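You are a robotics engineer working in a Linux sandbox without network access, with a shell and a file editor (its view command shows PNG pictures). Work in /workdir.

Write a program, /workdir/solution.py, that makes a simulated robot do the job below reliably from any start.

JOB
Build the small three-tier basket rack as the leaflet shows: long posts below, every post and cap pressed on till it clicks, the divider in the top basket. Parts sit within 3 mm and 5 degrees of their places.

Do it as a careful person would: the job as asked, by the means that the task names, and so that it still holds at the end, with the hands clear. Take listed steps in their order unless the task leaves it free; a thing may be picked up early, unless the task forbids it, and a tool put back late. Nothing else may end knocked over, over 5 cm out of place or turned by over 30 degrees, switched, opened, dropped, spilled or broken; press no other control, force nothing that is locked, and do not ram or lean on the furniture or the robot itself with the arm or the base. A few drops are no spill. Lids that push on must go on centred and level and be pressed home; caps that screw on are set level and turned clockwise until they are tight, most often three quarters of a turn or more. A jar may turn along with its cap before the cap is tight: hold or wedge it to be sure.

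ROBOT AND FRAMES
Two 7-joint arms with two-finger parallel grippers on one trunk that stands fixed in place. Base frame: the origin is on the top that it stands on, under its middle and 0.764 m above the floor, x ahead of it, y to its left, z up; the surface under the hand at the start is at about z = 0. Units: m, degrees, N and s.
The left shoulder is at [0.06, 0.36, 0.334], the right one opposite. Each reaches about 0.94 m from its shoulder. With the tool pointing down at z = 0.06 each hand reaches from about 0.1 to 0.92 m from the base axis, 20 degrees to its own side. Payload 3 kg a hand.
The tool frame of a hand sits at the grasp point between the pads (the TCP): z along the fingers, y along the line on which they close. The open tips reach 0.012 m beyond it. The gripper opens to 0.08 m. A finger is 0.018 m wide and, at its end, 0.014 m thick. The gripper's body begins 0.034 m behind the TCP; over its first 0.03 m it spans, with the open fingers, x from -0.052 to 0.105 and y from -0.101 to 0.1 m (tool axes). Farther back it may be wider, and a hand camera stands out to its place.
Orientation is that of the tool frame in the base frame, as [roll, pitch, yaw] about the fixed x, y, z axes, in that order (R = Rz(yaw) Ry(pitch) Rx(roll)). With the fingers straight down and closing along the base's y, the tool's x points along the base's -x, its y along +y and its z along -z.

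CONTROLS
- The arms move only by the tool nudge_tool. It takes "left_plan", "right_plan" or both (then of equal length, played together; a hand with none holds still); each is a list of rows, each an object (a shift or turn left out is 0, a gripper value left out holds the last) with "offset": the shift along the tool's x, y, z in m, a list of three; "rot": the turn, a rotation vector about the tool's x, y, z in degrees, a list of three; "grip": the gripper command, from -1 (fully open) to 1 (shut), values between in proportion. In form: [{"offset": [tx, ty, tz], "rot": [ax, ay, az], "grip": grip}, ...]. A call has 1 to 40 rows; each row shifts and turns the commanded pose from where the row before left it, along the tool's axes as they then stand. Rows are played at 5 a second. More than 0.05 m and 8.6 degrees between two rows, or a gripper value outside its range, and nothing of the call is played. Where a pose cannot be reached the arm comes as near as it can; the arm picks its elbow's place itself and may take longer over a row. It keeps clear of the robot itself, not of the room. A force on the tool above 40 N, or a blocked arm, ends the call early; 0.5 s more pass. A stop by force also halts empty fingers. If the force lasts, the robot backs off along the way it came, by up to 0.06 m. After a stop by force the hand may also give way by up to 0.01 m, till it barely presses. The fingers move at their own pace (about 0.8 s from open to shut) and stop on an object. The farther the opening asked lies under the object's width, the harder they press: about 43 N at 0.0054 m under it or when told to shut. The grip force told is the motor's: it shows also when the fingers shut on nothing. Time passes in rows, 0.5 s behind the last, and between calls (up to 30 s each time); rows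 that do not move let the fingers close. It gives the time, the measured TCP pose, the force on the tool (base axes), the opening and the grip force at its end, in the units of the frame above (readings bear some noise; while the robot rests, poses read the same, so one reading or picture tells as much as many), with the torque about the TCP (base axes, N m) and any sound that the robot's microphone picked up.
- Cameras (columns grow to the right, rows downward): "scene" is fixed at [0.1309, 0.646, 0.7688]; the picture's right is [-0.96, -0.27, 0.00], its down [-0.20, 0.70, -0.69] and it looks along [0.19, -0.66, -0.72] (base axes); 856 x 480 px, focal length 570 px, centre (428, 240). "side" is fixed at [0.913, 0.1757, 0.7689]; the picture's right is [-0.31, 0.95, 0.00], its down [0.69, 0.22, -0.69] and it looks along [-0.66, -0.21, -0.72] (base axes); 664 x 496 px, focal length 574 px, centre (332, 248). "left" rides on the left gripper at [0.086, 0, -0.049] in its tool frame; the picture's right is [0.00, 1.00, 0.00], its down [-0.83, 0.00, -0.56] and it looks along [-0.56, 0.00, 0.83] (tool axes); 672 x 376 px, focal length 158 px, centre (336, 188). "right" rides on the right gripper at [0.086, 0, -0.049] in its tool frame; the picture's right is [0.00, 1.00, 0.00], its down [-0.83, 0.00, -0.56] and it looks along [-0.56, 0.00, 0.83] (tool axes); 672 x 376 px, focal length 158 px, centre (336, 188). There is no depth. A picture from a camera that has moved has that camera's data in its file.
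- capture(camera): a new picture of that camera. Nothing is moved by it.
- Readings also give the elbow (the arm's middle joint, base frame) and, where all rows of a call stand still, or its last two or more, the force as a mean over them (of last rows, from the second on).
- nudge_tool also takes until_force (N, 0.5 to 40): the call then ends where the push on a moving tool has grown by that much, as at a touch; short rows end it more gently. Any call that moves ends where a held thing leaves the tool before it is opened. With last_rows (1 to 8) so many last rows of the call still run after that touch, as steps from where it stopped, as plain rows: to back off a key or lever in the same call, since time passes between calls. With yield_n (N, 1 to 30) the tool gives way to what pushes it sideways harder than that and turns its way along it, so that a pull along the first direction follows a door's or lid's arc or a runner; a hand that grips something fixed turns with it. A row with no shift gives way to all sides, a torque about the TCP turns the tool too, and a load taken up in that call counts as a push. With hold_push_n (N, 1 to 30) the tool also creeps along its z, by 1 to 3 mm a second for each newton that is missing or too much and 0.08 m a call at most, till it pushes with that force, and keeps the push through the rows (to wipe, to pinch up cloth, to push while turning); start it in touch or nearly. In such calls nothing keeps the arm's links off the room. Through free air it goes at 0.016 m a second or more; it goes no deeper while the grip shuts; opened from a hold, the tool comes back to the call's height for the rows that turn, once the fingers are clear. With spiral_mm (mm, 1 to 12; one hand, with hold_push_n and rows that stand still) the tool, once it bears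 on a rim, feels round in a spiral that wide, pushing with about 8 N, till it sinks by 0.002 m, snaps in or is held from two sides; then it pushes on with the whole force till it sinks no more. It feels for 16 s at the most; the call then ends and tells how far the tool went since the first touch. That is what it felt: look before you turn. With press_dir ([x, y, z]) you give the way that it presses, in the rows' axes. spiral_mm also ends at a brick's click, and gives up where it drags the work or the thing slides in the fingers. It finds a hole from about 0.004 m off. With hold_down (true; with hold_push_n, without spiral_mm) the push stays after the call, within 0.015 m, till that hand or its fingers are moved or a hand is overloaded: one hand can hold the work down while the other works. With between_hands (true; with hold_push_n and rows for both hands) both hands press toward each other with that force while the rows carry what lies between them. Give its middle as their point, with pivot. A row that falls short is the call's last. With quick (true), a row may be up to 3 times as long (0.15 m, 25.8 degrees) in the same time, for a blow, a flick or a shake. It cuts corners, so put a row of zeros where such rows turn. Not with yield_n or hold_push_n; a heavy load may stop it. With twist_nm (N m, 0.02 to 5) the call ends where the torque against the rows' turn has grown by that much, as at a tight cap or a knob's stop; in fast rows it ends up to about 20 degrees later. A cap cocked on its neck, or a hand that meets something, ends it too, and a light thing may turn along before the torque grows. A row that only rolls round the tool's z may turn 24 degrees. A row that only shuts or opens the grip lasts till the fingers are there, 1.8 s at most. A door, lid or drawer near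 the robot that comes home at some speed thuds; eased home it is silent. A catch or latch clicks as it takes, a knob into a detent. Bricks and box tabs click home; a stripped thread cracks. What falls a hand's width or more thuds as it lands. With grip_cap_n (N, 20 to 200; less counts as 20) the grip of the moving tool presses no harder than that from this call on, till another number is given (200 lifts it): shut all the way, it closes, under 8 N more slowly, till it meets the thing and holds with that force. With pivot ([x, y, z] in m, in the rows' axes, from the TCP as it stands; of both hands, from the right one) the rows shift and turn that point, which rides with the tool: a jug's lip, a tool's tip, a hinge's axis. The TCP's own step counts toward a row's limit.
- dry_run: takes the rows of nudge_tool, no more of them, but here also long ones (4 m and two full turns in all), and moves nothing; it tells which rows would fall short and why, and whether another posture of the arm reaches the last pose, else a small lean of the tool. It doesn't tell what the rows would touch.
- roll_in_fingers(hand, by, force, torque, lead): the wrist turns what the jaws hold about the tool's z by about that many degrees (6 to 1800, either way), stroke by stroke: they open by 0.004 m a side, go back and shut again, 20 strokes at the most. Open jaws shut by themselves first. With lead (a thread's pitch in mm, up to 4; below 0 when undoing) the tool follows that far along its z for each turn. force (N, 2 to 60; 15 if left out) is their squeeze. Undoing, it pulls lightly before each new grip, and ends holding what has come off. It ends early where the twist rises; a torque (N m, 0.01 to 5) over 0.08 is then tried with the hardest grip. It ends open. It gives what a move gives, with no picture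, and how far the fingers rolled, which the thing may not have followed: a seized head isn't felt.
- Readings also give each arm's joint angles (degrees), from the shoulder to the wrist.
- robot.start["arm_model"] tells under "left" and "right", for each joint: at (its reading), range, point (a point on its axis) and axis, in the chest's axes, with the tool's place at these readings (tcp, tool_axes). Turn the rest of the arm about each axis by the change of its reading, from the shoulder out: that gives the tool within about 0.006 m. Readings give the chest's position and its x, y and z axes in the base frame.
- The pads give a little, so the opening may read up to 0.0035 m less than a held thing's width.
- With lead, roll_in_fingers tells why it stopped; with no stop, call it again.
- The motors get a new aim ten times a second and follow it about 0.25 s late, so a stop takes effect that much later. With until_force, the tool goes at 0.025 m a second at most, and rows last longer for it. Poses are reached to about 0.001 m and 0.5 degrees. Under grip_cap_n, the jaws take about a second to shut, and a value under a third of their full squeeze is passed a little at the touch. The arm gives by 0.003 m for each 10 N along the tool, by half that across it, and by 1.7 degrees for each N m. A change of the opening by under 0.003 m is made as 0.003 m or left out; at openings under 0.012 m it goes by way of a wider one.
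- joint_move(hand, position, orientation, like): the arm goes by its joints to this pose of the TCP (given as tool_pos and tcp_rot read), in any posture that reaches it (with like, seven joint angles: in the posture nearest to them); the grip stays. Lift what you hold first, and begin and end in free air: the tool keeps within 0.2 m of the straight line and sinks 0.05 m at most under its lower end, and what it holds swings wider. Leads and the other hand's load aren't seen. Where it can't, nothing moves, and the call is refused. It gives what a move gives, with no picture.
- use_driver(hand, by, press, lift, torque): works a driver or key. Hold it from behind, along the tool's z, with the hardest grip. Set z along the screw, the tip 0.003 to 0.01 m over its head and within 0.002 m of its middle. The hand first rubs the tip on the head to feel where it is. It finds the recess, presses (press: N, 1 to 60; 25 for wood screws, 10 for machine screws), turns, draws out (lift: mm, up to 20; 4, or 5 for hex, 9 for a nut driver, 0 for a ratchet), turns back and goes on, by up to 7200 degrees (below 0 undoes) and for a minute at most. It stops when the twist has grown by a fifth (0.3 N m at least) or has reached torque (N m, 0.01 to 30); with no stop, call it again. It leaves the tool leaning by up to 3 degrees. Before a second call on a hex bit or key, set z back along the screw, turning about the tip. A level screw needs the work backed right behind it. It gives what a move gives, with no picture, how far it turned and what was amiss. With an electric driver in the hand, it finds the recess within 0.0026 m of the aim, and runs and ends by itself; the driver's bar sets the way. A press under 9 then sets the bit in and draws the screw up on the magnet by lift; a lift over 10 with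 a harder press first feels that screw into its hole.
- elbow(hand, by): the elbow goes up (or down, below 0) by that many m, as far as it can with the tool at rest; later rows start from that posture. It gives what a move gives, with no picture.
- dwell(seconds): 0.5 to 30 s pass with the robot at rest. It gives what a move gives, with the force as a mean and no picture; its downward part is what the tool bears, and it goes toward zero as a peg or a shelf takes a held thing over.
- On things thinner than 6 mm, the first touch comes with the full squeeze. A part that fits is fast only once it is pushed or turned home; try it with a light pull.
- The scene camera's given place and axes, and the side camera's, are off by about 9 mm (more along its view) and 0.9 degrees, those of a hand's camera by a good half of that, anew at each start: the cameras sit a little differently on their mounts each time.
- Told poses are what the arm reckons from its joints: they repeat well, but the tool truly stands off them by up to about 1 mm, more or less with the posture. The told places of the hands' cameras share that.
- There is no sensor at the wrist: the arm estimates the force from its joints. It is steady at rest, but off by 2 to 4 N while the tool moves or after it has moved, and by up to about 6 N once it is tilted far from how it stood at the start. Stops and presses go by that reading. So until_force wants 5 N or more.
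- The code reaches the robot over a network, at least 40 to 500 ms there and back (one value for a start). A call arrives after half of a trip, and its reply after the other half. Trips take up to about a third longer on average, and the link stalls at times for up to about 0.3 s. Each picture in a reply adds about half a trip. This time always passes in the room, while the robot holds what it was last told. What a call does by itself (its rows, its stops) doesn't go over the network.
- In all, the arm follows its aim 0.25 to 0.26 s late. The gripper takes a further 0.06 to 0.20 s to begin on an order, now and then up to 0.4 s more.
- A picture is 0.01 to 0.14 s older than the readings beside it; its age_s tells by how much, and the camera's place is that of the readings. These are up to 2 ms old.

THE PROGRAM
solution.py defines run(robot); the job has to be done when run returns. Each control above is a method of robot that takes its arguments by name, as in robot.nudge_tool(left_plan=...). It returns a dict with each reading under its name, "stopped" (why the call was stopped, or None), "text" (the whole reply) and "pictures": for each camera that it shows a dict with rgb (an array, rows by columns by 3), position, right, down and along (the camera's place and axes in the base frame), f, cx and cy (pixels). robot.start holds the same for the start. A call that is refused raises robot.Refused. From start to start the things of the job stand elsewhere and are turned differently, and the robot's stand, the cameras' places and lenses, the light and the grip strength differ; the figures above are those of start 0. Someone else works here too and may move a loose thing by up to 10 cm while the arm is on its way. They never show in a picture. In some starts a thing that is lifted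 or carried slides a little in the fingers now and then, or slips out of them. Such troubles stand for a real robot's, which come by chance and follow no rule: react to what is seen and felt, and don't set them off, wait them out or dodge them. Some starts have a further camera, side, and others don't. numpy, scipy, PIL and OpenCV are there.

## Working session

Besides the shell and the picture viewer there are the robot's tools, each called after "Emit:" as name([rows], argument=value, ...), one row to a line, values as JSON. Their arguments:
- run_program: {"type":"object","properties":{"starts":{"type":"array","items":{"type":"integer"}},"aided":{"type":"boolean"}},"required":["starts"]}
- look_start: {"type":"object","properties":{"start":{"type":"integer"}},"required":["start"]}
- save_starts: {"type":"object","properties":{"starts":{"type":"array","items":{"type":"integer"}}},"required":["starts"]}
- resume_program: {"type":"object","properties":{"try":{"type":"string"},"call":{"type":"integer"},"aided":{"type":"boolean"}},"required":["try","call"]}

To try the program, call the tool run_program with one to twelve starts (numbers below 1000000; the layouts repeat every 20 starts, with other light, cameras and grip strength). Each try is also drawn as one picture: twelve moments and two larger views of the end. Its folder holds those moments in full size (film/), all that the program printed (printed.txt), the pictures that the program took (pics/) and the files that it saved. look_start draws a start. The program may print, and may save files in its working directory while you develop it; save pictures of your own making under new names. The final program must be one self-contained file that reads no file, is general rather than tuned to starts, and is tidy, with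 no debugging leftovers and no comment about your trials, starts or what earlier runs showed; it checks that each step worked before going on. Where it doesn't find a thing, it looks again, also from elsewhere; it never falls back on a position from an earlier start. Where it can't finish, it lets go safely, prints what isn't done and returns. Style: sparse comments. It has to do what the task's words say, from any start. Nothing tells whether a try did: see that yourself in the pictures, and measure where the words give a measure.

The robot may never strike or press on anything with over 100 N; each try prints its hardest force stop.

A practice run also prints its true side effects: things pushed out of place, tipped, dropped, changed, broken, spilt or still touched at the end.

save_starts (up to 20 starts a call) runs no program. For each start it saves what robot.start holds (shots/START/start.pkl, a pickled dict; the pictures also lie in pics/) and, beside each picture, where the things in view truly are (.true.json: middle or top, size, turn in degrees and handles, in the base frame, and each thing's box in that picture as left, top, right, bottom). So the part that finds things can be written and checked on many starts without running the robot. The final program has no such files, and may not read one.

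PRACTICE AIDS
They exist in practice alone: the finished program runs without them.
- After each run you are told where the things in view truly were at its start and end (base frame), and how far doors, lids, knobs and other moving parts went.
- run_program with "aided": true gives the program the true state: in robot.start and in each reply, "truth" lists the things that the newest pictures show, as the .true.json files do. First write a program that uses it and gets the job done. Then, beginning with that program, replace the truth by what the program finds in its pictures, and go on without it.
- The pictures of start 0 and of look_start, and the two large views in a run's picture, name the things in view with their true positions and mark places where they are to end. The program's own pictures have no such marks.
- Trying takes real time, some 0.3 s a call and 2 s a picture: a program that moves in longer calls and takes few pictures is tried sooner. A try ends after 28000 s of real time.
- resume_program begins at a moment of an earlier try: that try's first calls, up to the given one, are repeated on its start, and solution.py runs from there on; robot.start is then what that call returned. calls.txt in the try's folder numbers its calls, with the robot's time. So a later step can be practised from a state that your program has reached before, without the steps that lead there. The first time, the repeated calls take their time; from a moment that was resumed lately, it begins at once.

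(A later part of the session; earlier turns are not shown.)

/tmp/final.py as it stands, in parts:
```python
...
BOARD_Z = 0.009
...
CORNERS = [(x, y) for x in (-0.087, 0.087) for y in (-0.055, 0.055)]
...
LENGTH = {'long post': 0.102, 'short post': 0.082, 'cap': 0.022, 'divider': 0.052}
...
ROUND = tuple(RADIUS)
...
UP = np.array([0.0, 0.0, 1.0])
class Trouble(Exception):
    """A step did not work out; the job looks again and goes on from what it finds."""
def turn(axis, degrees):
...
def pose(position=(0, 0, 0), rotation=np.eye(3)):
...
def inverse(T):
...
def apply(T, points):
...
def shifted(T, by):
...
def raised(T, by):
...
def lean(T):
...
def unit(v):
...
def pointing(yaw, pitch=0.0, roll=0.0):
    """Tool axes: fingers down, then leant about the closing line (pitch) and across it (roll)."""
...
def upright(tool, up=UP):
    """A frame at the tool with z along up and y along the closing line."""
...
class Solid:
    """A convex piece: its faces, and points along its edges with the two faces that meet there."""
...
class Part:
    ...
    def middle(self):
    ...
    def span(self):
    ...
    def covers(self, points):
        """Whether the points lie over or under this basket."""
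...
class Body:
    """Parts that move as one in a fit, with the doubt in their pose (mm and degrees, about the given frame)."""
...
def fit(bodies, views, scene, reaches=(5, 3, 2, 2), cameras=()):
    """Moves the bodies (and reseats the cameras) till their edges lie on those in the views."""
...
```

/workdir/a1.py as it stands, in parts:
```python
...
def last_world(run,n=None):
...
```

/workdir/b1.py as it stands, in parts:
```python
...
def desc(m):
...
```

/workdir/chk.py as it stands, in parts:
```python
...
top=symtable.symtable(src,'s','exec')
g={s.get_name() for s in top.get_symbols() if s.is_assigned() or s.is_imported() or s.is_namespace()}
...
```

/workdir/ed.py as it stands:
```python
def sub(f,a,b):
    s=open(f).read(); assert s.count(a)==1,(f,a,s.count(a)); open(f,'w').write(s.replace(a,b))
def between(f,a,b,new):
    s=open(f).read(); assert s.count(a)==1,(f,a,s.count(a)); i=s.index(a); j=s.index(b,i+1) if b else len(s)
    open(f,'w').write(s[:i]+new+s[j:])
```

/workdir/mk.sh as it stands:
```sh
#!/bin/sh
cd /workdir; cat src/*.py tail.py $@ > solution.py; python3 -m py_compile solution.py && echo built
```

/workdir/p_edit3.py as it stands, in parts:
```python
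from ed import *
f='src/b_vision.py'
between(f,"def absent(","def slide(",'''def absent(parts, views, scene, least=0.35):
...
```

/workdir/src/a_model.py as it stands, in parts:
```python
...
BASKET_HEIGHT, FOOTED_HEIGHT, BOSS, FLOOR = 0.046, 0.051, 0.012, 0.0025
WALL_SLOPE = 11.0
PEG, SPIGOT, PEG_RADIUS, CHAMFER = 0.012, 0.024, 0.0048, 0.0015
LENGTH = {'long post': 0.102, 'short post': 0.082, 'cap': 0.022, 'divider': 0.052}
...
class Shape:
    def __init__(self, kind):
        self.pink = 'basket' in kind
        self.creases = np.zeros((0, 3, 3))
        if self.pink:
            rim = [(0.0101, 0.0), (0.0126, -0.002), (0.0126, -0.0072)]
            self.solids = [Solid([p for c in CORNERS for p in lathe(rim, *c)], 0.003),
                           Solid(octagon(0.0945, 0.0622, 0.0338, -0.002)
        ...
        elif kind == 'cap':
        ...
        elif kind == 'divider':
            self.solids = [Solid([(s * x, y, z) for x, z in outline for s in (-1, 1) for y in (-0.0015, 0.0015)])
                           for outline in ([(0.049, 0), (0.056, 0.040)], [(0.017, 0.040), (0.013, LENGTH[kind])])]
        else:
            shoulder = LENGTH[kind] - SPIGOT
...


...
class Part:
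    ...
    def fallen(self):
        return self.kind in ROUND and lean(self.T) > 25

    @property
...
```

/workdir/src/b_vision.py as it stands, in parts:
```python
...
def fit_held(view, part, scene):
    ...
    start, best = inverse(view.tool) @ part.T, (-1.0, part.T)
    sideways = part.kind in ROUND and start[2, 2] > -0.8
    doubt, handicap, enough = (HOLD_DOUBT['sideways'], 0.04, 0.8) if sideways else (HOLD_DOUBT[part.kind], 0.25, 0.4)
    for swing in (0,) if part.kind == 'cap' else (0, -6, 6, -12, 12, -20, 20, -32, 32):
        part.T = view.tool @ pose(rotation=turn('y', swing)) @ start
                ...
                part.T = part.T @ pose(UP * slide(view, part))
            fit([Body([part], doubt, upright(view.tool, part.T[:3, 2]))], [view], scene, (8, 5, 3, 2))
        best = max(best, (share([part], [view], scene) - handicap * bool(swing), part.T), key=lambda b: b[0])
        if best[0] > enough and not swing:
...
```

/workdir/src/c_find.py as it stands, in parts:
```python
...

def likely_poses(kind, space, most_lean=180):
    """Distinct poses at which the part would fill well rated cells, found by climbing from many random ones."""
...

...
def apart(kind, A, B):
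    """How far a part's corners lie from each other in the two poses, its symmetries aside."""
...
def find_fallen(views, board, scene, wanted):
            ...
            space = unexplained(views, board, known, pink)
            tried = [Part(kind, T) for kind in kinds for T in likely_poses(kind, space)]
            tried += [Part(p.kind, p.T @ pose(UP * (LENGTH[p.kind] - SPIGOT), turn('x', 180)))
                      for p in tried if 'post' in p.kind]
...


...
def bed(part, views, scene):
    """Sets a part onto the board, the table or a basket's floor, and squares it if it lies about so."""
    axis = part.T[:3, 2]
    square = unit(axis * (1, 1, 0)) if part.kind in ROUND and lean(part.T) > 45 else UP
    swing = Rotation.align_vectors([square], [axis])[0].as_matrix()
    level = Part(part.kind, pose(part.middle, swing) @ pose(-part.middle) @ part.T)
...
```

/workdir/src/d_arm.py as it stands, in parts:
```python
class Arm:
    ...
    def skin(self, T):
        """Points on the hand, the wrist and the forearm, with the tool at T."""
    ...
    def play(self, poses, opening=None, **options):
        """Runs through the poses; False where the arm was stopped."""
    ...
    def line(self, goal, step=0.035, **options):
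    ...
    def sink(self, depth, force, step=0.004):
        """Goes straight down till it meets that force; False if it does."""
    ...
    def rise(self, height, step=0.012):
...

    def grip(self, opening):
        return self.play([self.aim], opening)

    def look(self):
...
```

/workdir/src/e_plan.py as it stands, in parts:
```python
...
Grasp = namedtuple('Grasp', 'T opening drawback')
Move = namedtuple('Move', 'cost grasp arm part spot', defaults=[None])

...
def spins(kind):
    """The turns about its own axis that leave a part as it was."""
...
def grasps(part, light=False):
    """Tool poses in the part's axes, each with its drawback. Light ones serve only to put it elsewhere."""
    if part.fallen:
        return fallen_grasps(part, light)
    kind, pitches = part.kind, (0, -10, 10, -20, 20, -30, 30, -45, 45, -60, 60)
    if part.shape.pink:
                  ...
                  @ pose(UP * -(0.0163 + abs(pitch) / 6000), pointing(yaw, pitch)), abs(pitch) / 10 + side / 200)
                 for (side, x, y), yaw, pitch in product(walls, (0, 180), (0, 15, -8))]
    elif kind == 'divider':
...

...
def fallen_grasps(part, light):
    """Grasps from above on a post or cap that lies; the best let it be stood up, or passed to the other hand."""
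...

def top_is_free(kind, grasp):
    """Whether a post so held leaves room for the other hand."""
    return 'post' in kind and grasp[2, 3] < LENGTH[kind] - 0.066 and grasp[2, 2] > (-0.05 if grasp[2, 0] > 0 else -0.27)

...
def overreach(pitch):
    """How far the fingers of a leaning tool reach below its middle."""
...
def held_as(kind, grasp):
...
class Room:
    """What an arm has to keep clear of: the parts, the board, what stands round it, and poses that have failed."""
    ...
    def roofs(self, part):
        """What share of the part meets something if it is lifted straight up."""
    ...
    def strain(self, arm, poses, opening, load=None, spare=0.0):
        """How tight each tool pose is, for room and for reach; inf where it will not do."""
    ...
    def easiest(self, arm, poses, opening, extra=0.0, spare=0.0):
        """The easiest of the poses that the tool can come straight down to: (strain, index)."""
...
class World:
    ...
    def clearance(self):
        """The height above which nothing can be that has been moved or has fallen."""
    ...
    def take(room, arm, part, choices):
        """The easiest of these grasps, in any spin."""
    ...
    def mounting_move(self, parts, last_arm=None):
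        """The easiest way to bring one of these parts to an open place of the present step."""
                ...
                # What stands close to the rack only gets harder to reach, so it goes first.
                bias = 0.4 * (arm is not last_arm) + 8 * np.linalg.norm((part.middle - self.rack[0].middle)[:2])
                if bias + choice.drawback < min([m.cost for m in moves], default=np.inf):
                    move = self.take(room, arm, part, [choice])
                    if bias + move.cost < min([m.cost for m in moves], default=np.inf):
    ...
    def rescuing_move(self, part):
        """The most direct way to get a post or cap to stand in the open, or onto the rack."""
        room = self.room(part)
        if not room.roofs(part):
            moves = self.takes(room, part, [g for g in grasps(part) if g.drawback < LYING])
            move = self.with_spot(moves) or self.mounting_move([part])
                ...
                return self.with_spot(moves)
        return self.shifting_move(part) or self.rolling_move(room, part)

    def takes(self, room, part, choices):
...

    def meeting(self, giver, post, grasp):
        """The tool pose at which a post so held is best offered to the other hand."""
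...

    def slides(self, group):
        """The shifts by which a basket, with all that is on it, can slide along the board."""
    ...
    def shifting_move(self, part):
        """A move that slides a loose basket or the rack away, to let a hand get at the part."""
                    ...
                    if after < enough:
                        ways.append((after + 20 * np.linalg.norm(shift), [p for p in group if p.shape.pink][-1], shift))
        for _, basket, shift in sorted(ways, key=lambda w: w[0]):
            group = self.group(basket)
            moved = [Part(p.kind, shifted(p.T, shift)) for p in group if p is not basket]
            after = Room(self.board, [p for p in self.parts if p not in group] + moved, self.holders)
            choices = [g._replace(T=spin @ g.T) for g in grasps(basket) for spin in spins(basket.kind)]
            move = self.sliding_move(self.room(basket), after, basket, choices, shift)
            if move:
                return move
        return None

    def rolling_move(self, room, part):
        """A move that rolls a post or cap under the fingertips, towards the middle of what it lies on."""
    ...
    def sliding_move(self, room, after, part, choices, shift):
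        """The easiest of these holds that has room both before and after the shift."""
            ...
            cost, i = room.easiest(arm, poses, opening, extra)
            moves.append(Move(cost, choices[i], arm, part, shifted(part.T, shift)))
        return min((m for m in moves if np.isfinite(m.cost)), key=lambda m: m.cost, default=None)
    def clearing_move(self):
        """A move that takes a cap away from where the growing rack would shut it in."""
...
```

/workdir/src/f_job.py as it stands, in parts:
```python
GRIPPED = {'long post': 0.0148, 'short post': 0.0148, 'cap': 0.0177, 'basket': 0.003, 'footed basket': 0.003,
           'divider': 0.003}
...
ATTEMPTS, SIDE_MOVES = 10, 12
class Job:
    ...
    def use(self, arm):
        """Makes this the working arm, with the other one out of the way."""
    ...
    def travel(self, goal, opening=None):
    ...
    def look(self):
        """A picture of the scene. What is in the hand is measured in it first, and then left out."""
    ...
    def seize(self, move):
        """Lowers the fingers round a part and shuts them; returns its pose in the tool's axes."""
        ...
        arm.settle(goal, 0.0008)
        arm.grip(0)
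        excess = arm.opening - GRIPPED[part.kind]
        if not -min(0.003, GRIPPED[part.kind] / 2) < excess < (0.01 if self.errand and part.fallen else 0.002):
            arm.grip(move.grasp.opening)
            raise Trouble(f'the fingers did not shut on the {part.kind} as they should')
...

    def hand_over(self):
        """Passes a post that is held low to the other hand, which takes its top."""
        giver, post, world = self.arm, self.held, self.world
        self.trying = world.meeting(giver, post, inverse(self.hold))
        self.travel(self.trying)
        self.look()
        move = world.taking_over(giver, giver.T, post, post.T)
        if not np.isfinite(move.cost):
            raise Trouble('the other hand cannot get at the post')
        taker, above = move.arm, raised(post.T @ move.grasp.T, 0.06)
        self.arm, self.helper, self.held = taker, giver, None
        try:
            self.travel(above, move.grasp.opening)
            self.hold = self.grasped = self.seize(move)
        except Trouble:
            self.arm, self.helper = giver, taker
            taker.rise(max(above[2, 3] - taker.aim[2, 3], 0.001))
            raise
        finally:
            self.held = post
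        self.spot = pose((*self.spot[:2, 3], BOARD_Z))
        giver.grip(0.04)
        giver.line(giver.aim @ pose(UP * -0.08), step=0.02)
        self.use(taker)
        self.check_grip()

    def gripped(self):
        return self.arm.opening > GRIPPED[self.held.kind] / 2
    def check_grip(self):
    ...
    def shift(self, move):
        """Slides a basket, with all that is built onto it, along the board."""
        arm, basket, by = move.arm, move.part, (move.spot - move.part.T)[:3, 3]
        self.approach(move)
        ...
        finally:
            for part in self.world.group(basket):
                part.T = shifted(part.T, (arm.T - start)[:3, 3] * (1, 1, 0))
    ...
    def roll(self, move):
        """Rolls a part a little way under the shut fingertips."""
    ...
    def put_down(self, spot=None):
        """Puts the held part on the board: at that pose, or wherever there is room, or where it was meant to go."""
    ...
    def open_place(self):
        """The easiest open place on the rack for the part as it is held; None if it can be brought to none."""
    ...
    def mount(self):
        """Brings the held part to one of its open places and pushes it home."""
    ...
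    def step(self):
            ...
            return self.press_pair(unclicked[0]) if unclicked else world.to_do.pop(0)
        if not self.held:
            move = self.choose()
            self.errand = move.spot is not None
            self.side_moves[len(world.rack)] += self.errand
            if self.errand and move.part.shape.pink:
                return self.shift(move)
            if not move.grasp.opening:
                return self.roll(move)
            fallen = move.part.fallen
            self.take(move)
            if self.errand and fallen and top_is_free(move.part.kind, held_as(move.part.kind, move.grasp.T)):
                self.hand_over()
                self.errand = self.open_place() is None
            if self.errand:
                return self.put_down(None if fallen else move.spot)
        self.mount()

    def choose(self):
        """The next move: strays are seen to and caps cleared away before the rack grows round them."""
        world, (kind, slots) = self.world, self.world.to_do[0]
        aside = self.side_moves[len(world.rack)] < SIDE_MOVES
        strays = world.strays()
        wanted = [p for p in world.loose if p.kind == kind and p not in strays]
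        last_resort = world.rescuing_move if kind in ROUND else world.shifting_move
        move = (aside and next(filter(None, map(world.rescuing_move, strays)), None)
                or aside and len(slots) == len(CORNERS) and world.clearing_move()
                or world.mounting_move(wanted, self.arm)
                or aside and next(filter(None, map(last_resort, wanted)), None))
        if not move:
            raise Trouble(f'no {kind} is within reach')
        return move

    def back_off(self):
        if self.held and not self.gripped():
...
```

```bash
cd /workdir && python3 - <<'E'
from ed import *
A,B,C,D,P,J=('src/'+n+'.py' for n in ('a_model','b_vision','c_find','d_arm','e_plan','f_job'))
sub(A,"        return self.kind in ROUND and lean(self.T) > 25\n","        return not self.shape.pink and lean(self.T) > (25 if self.kind in ROUND else 60)\n")
sub(A,"WALL_SLOPE = 11.0\n","WALL_SLOPE, DIVIDER_HEIGHT = 11.0, 0.040\n")
sub(A,'''            self.solids = [Solid([(s * x, y, z) for x, z in outline for s in (-1, 1) for y in (-0.0015, 0.0015)])
                           for outline in ([(0.049, 0), (0.056, 0.040)], [(0.017, 0.040), (0.013, LENGTH[kind])])]
''','''            plate, tab = [(0.049, 0), (0.056, DIVIDER_HEIGHT)], [(0.017, DIVIDER_HEIGHT), (0.013, LENGTH[kind])]
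            self.solids = [Solid([(s * x, y, z) for x, z in outline for s in (-1, 1) for y in (-0.0015, 0.0015)])
                           for outline in (plate, tab)]
''')
sub(B,'''    sideways = part.kind in ROUND and start[2, 2] > -0.8
''','''    sideways = not part.shape.pink and start[2, 2] > (-0.8 if part.kind in ROUND else -0.4)
''')
sub(B,'''    for swing in (0,) if part.kind == 'cap' else (0, -6, 6, -12, 12, -20, 20, -32, 32):''','''    for swing in (0,) if part.kind in ('cap', 'divider') else (0, -6, 6, -12, 12, -20, 20, -32, 32):''')
sub(B,'''            fit([Body([part], doubt, upright(view.tool, part.T[:3, 2]))], [view], scene, (8, 5, 3, 2))
''','''            frame = view.tool if abs(start[1, 2]) > 0.9 else upright(view.tool, part.T[:3, 2])
            fit([Body([part], doubt, frame)], [view], scene, (8, 5, 3, 2))
''')
sub(C,'''            tried = [Part(kind, T) for kind in kinds for T in likely_poses(kind, space)]
''','''            tried = [Part(kind, T) for kind in kinds for most_lean in ((12, 30, 60, 100) if pink else [180])
                     for T in likely_poses(kind, space, most_lean)]
''')
sub(C,"def likely_poses(kind, space, most_lean=180):","def likely_poses(kind, space, most_lean):")
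sub(C,'''    axis = part.T[:3, 2]
    square = unit(axis * (1, 1, 0)) if part.kind in ROUND and lean(part.T) > 45 else UP
''','''    axis = part.T[:3, 2 if part.kind in ROUND else abs(part.T[2, :3]).argmax()]
    square = unit(axis * (1, 1, 0)) if part.kind in ROUND and lean(part.T) > 45 else UP * np.sign(axis[2])
''')
sub(P,"Move = namedtuple('Move', 'cost grasp arm part spot', defaults=[None])","Move = namedtuple('Move', 'cost grasp arm part spot slides', defaults=[None, False])")
sub(P,'''        return fallen_grasps(part, light)
''','''        return fallen_grasps(part, light) if part.kind in ROUND else edge_grasps(part)
''')
sub(P,"product(walls, (0, 180), (0, 15, -8))]","product(walls, (0, 180), (0, 15, -8, 30))]")
sub(P,'''def top_is_free(kind, grasp):
    """Whether a post so held leaves room for the other hand."""
    return ''','''def edge_grasps(divider):
    """Pinches on the top and bottom edges of a divider that lies flat."""
    face = pose(UP * DIVIDER_HEIGHT / 2, turn('x', -90 * np.sign(divider.T[2, 1])))
    return [Grasp(face @ pose((x, 0, overreach(pitch) - 0.0002), pointing(yaw, pitch)), DIVIDER_HEIGHT + 0.012, abs(pitch) / 6)
            for x, yaw, pitch in product((-0.039, 0.039), (0, 180), (0, -8, 8))]


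def top_is_free(kind, grasp):
    """Whether a post or the divider so held leaves room for the other hand."""
    if kind == 'divider':
        return abs(grasp[2, 1]) > 0.9
    return ''')
between(P,'    def meeting(self','    def slides(self','''    def meeting(self, giver, part, grasp):
        """The tool pose at which a part so held is best offered to the other hand."""
        low, best = self.clearance() + 0.06, (np.inf, None)
        spots = product((0.33, 0.40), np.array([0, 0.08, 0.2]) * giver.side, np.arange(low, 0.42, 0.05))
        leans = [(pitch, 0) for pitch in range(-90, 91, 15)] + [(0, -90), (0, 90)]
        tools = np.array([pose(spot, pointing(yaw, *angles)) for spot, yaw, angles in product(spots, range(0, 360, 15), leans)])
        tools = tools[(tools @ inverse(grasp))[:, 2, 2] > 0.69]
        costs = self.room(part).strain(giver, tools, giver.opening + 0.025, spare=0.015)
        costs += 1 + tools[:, 2, 2] + tools[:, 1, 2] * giver.side + tools[:, 2, 3]
        for i in np.argsort(costs)[:20]:
            if costs[i] < best[0]:
                more = self.taking_over(giver, tools[i], part, tools[i] @ inverse(grasp)).cost
                best = min(best, (costs[i] + more, tools[i]), key=lambda b: b[0])
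        if best[1] is None:
            raise Trouble('the hands cannot meet')
        return best[1]

    def taking_over(self, giver, tool, part, T):
        """The other hand's easiest grasp on a part that is offered at that pose."""
        taker = self.arms[giver is self.arms[0]]
        choices = [g._replace(T=spin @ g.T) for g in grasps(Part(part.kind, np.eye(4))) for spin in spins(part.kind)]
        choices = [g for g in choices if abs((T @ g.T)[2, 1]) < 0.1 and g.T[2, 2] < -0.85]
        if not choices:
            return Move(np.inf, None, taker, part)
        poses = np.array([T @ g.T for g in choices])
        cost, i = self.room(part, more=[giver.skin(tool)]).easiest(
            taker, poses, choices[0].opening, 1 + poses[:, 2, 2] + [g.drawback for g in choices], 0.004)
        return Move(cost, choices[i], taker, part)

''')
sub(P,'''                        ways.append((after + 20 * np.linalg.norm(shift), [p for p in group if p.shape.pink][-1], shift))
        for _, basket, shift in sorted(ways, key=lambda w: w[0]):
            group = self.group(basket)
            moved = [Part(p.kind, shifted(p.T, shift)) for p in group if p is not basket]
            after = Room(self.board, [p for p in self.parts if p not in group] + moved, self.holders)
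            choices = [g._replace(T=spin @ g.T) for g in grasps(basket) for spin in spins(basket.kind)]
            move = self.sliding_move(self.room(basket), after, basket, choices, shift)
            if move:
                return move
        return None
''','''                        ways.append((after + 20 * np.linalg.norm(shift), group, shift))
        moves = (self.dragging_move(group, shift) for _, group, shift in sorted(ways, key=lambda w: w[0]))
        return next(filter(None, moves), None)

    def dragging_move(self, group, shift):
        """A move that slides the group by its top basket, or else by a post or cap that is fast on that."""
        basket = [p for p in group if p.shape.pink][-1]
        fast = [p for p in group if p.clicked and p.span[1] > basket.span[1] + 0.015]
        for handle in [basket] + sorted(fast, key=lambda p: -p.middle @ shift):
            moved = [Part(p.kind, shifted(p.T, shift)) for p in group if p is not handle]
            after = Room(self.board, [p for p in self.parts if p not in group] + moved, self.holders)
            choices = [g._replace(T=spin @ g.T) for g in grasps(handle) for spin in spins(handle.kind)]
            move = self.sliding_move(self.room(handle), after, handle, choices, shift)
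            if move:
                return move
        return None
''')
sub(P,"arm, part, shifted(part.T, shift)))","arm, part, shifted(part.T, shift), slides=True))")
sub(P,'''        """The most direct way to get a post or cap to stand in the open, or onto the rack."""
        room = self.room(part)
        if not room.roofs(part):
''','''        """The most direct way to get a part to stand in the open, or onto the rack."""
        room = self.room(part)
        if not room.roofs(part) and (part.kind != 'divider' or part.fallen):
''')
sub(P,"        return self.shifting_move(part) or self.rolling_move(room, part)\n","        return self.shifting_move(part) or (self.rolling_move(room, part) if part.kind in ROUND else None)\n")
sub(P,'''                bias = 0.4 * (arm is not last_arm) + 8 * np.linalg.norm((part.middle - self.rack[0].middle)[:2])
''','''                bias = 0.4 * (arm is not last_arm) + 8 * np.linalg.norm((part.middle - self.rack[0].middle)[:2])
                bias -= 2 * (kind == 'basket' and lean(part.T) > 3)
''')
sub(J,'''        arm.grip(0)
        excess = arm.opening - GRIPPED[part.kind]
        if not -min(0.003, GRIPPED[part.kind] / 2) < excess < (0.01 if self.errand and part.fallen else 0.002):
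''','''        by_edges = part.kind == 'divider' and part.fallen
        if by_edges:
            arm.sink(0.003, 5, step=0.0005)
        width = DIVIDER_HEIGHT - 0.001 if by_edges else GRIPPED[part.kind]
        arm.grip(0, 20 if by_edges else 200)
        if not -min(0.003, width / 2) < arm.opening - width < (0.01 if self.errand and part.fallen else 0.002):
''')
sub(D,'''    def grip(self, opening):
        return self.play([self.aim], opening)
''','''    def grip(self, opening, most=200):
        return self.play([self.aim], opening, grip_cap_n=most)
''')
between(J,'    def hand_over(self','    def gripped(self','''    def hand_over(self):
        """Passes a post or the divider that was picked up lying to the other hand, which takes its top."""
        giver, part, world = self.arm, self.held, self.world
        self.trying = world.meeting(giver, part, inverse(self.hold))
        self.travel(self.trying)
        self.look()
        move = world.taking_over(giver, giver.T, part, part.T)
        if not np.isfinite(move.cost):
            raise Trouble(f'the other hand cannot get at the {part.kind}')
        taker, above = move.arm, raised(part.T @ move.grasp.T, 0.06)
        self.arm, self.helper, self.held = taker, giver, None
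        try:
            self.travel(above, move.grasp.opening)
            self.hold = self.grasped = self.seize(move)
        except Trouble:
            self.arm, self.helper = giver, taker
            taker.rise(max(above[2, 3] - taker.aim[2, 3], 0.001))
            raise
        finally:
            self.held = part
        self.spot = pose((*self.spot[:2, 3], BOARD_Z))
        giver.grip(giver.opening + 0.025)
        giver.line(giver.aim @ pose(UP * -0.08), step=0.02)
        self.use(taker)
        self.check_grip()

''')
sub(J,'''        """Slides a basket, with all that is built onto it, along the board."""
        arm, basket, by = move.arm''','''        """Slides a loose basket or the rack along the board."""
        arm, handle, by = move.arm''')
sub(J,"self.world.group(basket):","self.world.group(handle):")
between(J,"        if not self.held:\n            move = self.choose()","    def back_off",'''        if not self.held:
            move = self.choose()
            self.errand = move.spot is not None
            self.side_moves[len(world.rack)] += self.errand
            if move.slides:
                return self.shift(move) if move.grasp.opening else self.roll(move)
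            self.take(move)
            planned = held_as(move.part.kind, move.grasp.T)
            if self.errand and not top_is_free(move.part.kind, planned):
                return self.put_down(move.spot if apart(move.part.kind, self.hold, inverse(planned)) < 0.004 else None)
        if self.errand:
            self.hand_over()
            self.errand = self.open_place() is None
        return self.put_down() if self.errand else self.mount()

    def choose(self):
        """The next move: strays are seen to and caps cleared away before the rack grows round them."""
        world, (kind, slots) = self.world, self.world.to_do[0]
        aside = self.side_moves[len(world.rack)] < SIDE_MOVES
        strays = world.strays()
        wanted = [p for p in world.loose if p.kind == kind and p not in strays]
        wanted = [p for p in wanted if world.rack[0].covers(apply(p.T, p.shape.skin)).mean() > 0.2] or wanted
        move = (aside and next(filter(None, map(world.rescuing_move, strays)), None)
                or aside and len(slots) == len(CORNERS) and world.clearing_move()
                or world.mounting_move([p for p in wanted if not p.fallen], self.arm)
                or aside and next(filter(None, map(world.rescuing_move, wanted)), None))
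        if not move:
            # What was found after a mishap may have been seen wrongly, so it is looked for anew.
            world.loose = [p for p in world.loose if p.kind != kind or not p.sightings]
            raise Trouble(f'no {kind} is within reach')
        return move

''')
E
./mk.sh && python3 chk.py | grep -v "unused local"; grep -n "grip_cap\|\.grip(" src/*.py; cat > b2.py <<'E'
from b1 import *
from a3 import job_of
w=last_world('025_start76',380); part=max([p for p in w.loose if p.kind=='basket'],key=lambda p:p.middle[2])
print(desc(w.mounting_move([part])), desc(w.rescuing_move(part)))
w=last_world('025_start73',830); part=[p for p in w.loose if p.kind=='basket'][0]
t=time.time(); print(desc(w.mounting_move([part])), desc(w.rescuing_move(part)),time.time()-t)
w=last_world('025_start77',1100); part=[p for p in w.loose if p.kind=='divider'][0]; print(part.T.round(3))
t=time.time(); m=w.rescuing_move(part); print(desc(m),time.time()-t)
E
python3 b2.py 0
```

```text
built
undefined experiment in run
undefined STATE in run
unused globals ['Shape', '_log', '_views']
unused methods []
unknown attrs ['_replace', 'cost', 'grasp']
src/d_arm.py:204:        return self.play([self.aim], opening, grip_cap_n=most)
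src/f_job.py:286:        arm.grip(0, 20 if by_edges else 200)
src/f_job.py:288:            arm.grip(move.grasp.opening)
src/f_job.py:323:        giver.grip(giver.opening + 0.025)
src/f_job.py:354:            arm.grip(move.grasp.opening)
src/f_job.py:373:        arm.grip(max(OPENING[part.kind], arm.opening + 0.009))
None None
None ('short post', 'right', np.float64(0.2), 'yaw', 125, 'skew', np.float64(0.0), 'open', 0.032, [248.0, 41.0, 151.0], [258.0, -18.0, 192.0]) 2.9534928798675537
[[-0.23 -0.    0.97  0.44]
 [ 0.97  0.    0.23 -0.3 ]
 [-0.    1.    0.    0.01]
 [ 0.    0.    0.    1.  ]]
None 0.023025989532470703
```

```bash
cd /workdir; ls; wc -l src/*.py; cat mk.sh; cat cfg.py; cat b2.py
```

```text
__pycache__
a1.py
a2.py
a3.py
a4.py
a5.py
b1.py
b2.py
b3.py
b4.py
base.py
c1.py
cfg.py
chk.py
dev.py
dm.py
e1.py
e2.py
e3.py
e4.py
ed.py
exp.py
fa.py
fb.py
geo.py
inj.py
inj2.py
k0.npy
lg.py
mk.sh
mont.py
nd.py
p1.py
p2.py
p3.py
p_edit1.py
p_edit2.py
p_edit3.py
p_edit4.py
p_edit5.py
pics
q1.py
q2.py
q3.py
q4.py
res.py
runs
sh.sh
sh_.py
shots
sl.py
snaps.py
snaps2.py
solution.py
src
src_bak_ctx5
src_bak_ctx6
src_bak_ctx7
src_bak_ctx8
src_bak_ctx9
start0
state.txt
summ.py
sv.py
t1.py
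t2.py
t3.py
t4.py
t4b.py
t5.py
t6.py
t7.py
t8.py
tail.py
u1.py
u10.py
u11.py
u12.py
u13.py
u14.py
u15.py
u16.py
u2.py
u3.py
u4.py
u5.py
u6.py
u7.py
u8.py
u9.py
v
w1.py
w2.py
w3.py
wr.py
x0.npy
x1.py
x2.py
x3.py
x4.py
x5.py
x6.py
x7.py
x8.py
y1.py
y2.py
y3.py
y4.py
y5.py
y6.py
y7.py
z1.py
z2.py
z2a.txt
z2b.txt
z3.py
z4.py
z5.py
z6.py
z7.py
z8.py
   218 src/a_model.py
   240 src/b_vision.py
   286 src/c_find.py
   225 src/d_arm.py
   539 src/e_plan.py
   611 src/f_job.py
  2119 total
#!/bin/sh
cd /workdir; cat src/*.py tail.py $@ > solution.py; python3 -m py_compile solution.py && echo built
_other = _rng.choice(['short post', 'cap', 'divider'], p=[0.35, 0.35, 0.3])
DROPS = {('basket', False): (int(_rng.integers(1, 3)),), (str(_other), False): (1 if _other == 'divider' else int(_rng.integers(1, 5)),)}
ROWS = {'basket': (0, 30), 'short post': (0, 18), 'cap': (0, 20), 'divider': (0, 20), 'long post': (0, 16)}
FORCE = lambda j: None
STOP = lambda j: False
_S['limit'] = 2000
from b1 import *
from a3 import job_of
w=last_world('025_start76',380); part=max([p for p in w.loose if p.kind=='basket'],key=lambda p:p.middle[2])
print(desc(w.mounting_move([part])), desc(w.rescuing_move(part)))
w=last_world('025_start73',830); part=[p for p in w.loose if p.kind=='basket'][0]
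t=time.time(); print(desc(w.mounting_move([part])), desc(w.rescuing_move(part)),time.time()-t)
w=last_world('025_start77',1100); part=[p for p in w.loose if p.kind=='divider'][0]; print(part.T.round(3))
t=time.time(); m=w.rescuing_move(part); print(desc(m),time.time()-t)
```

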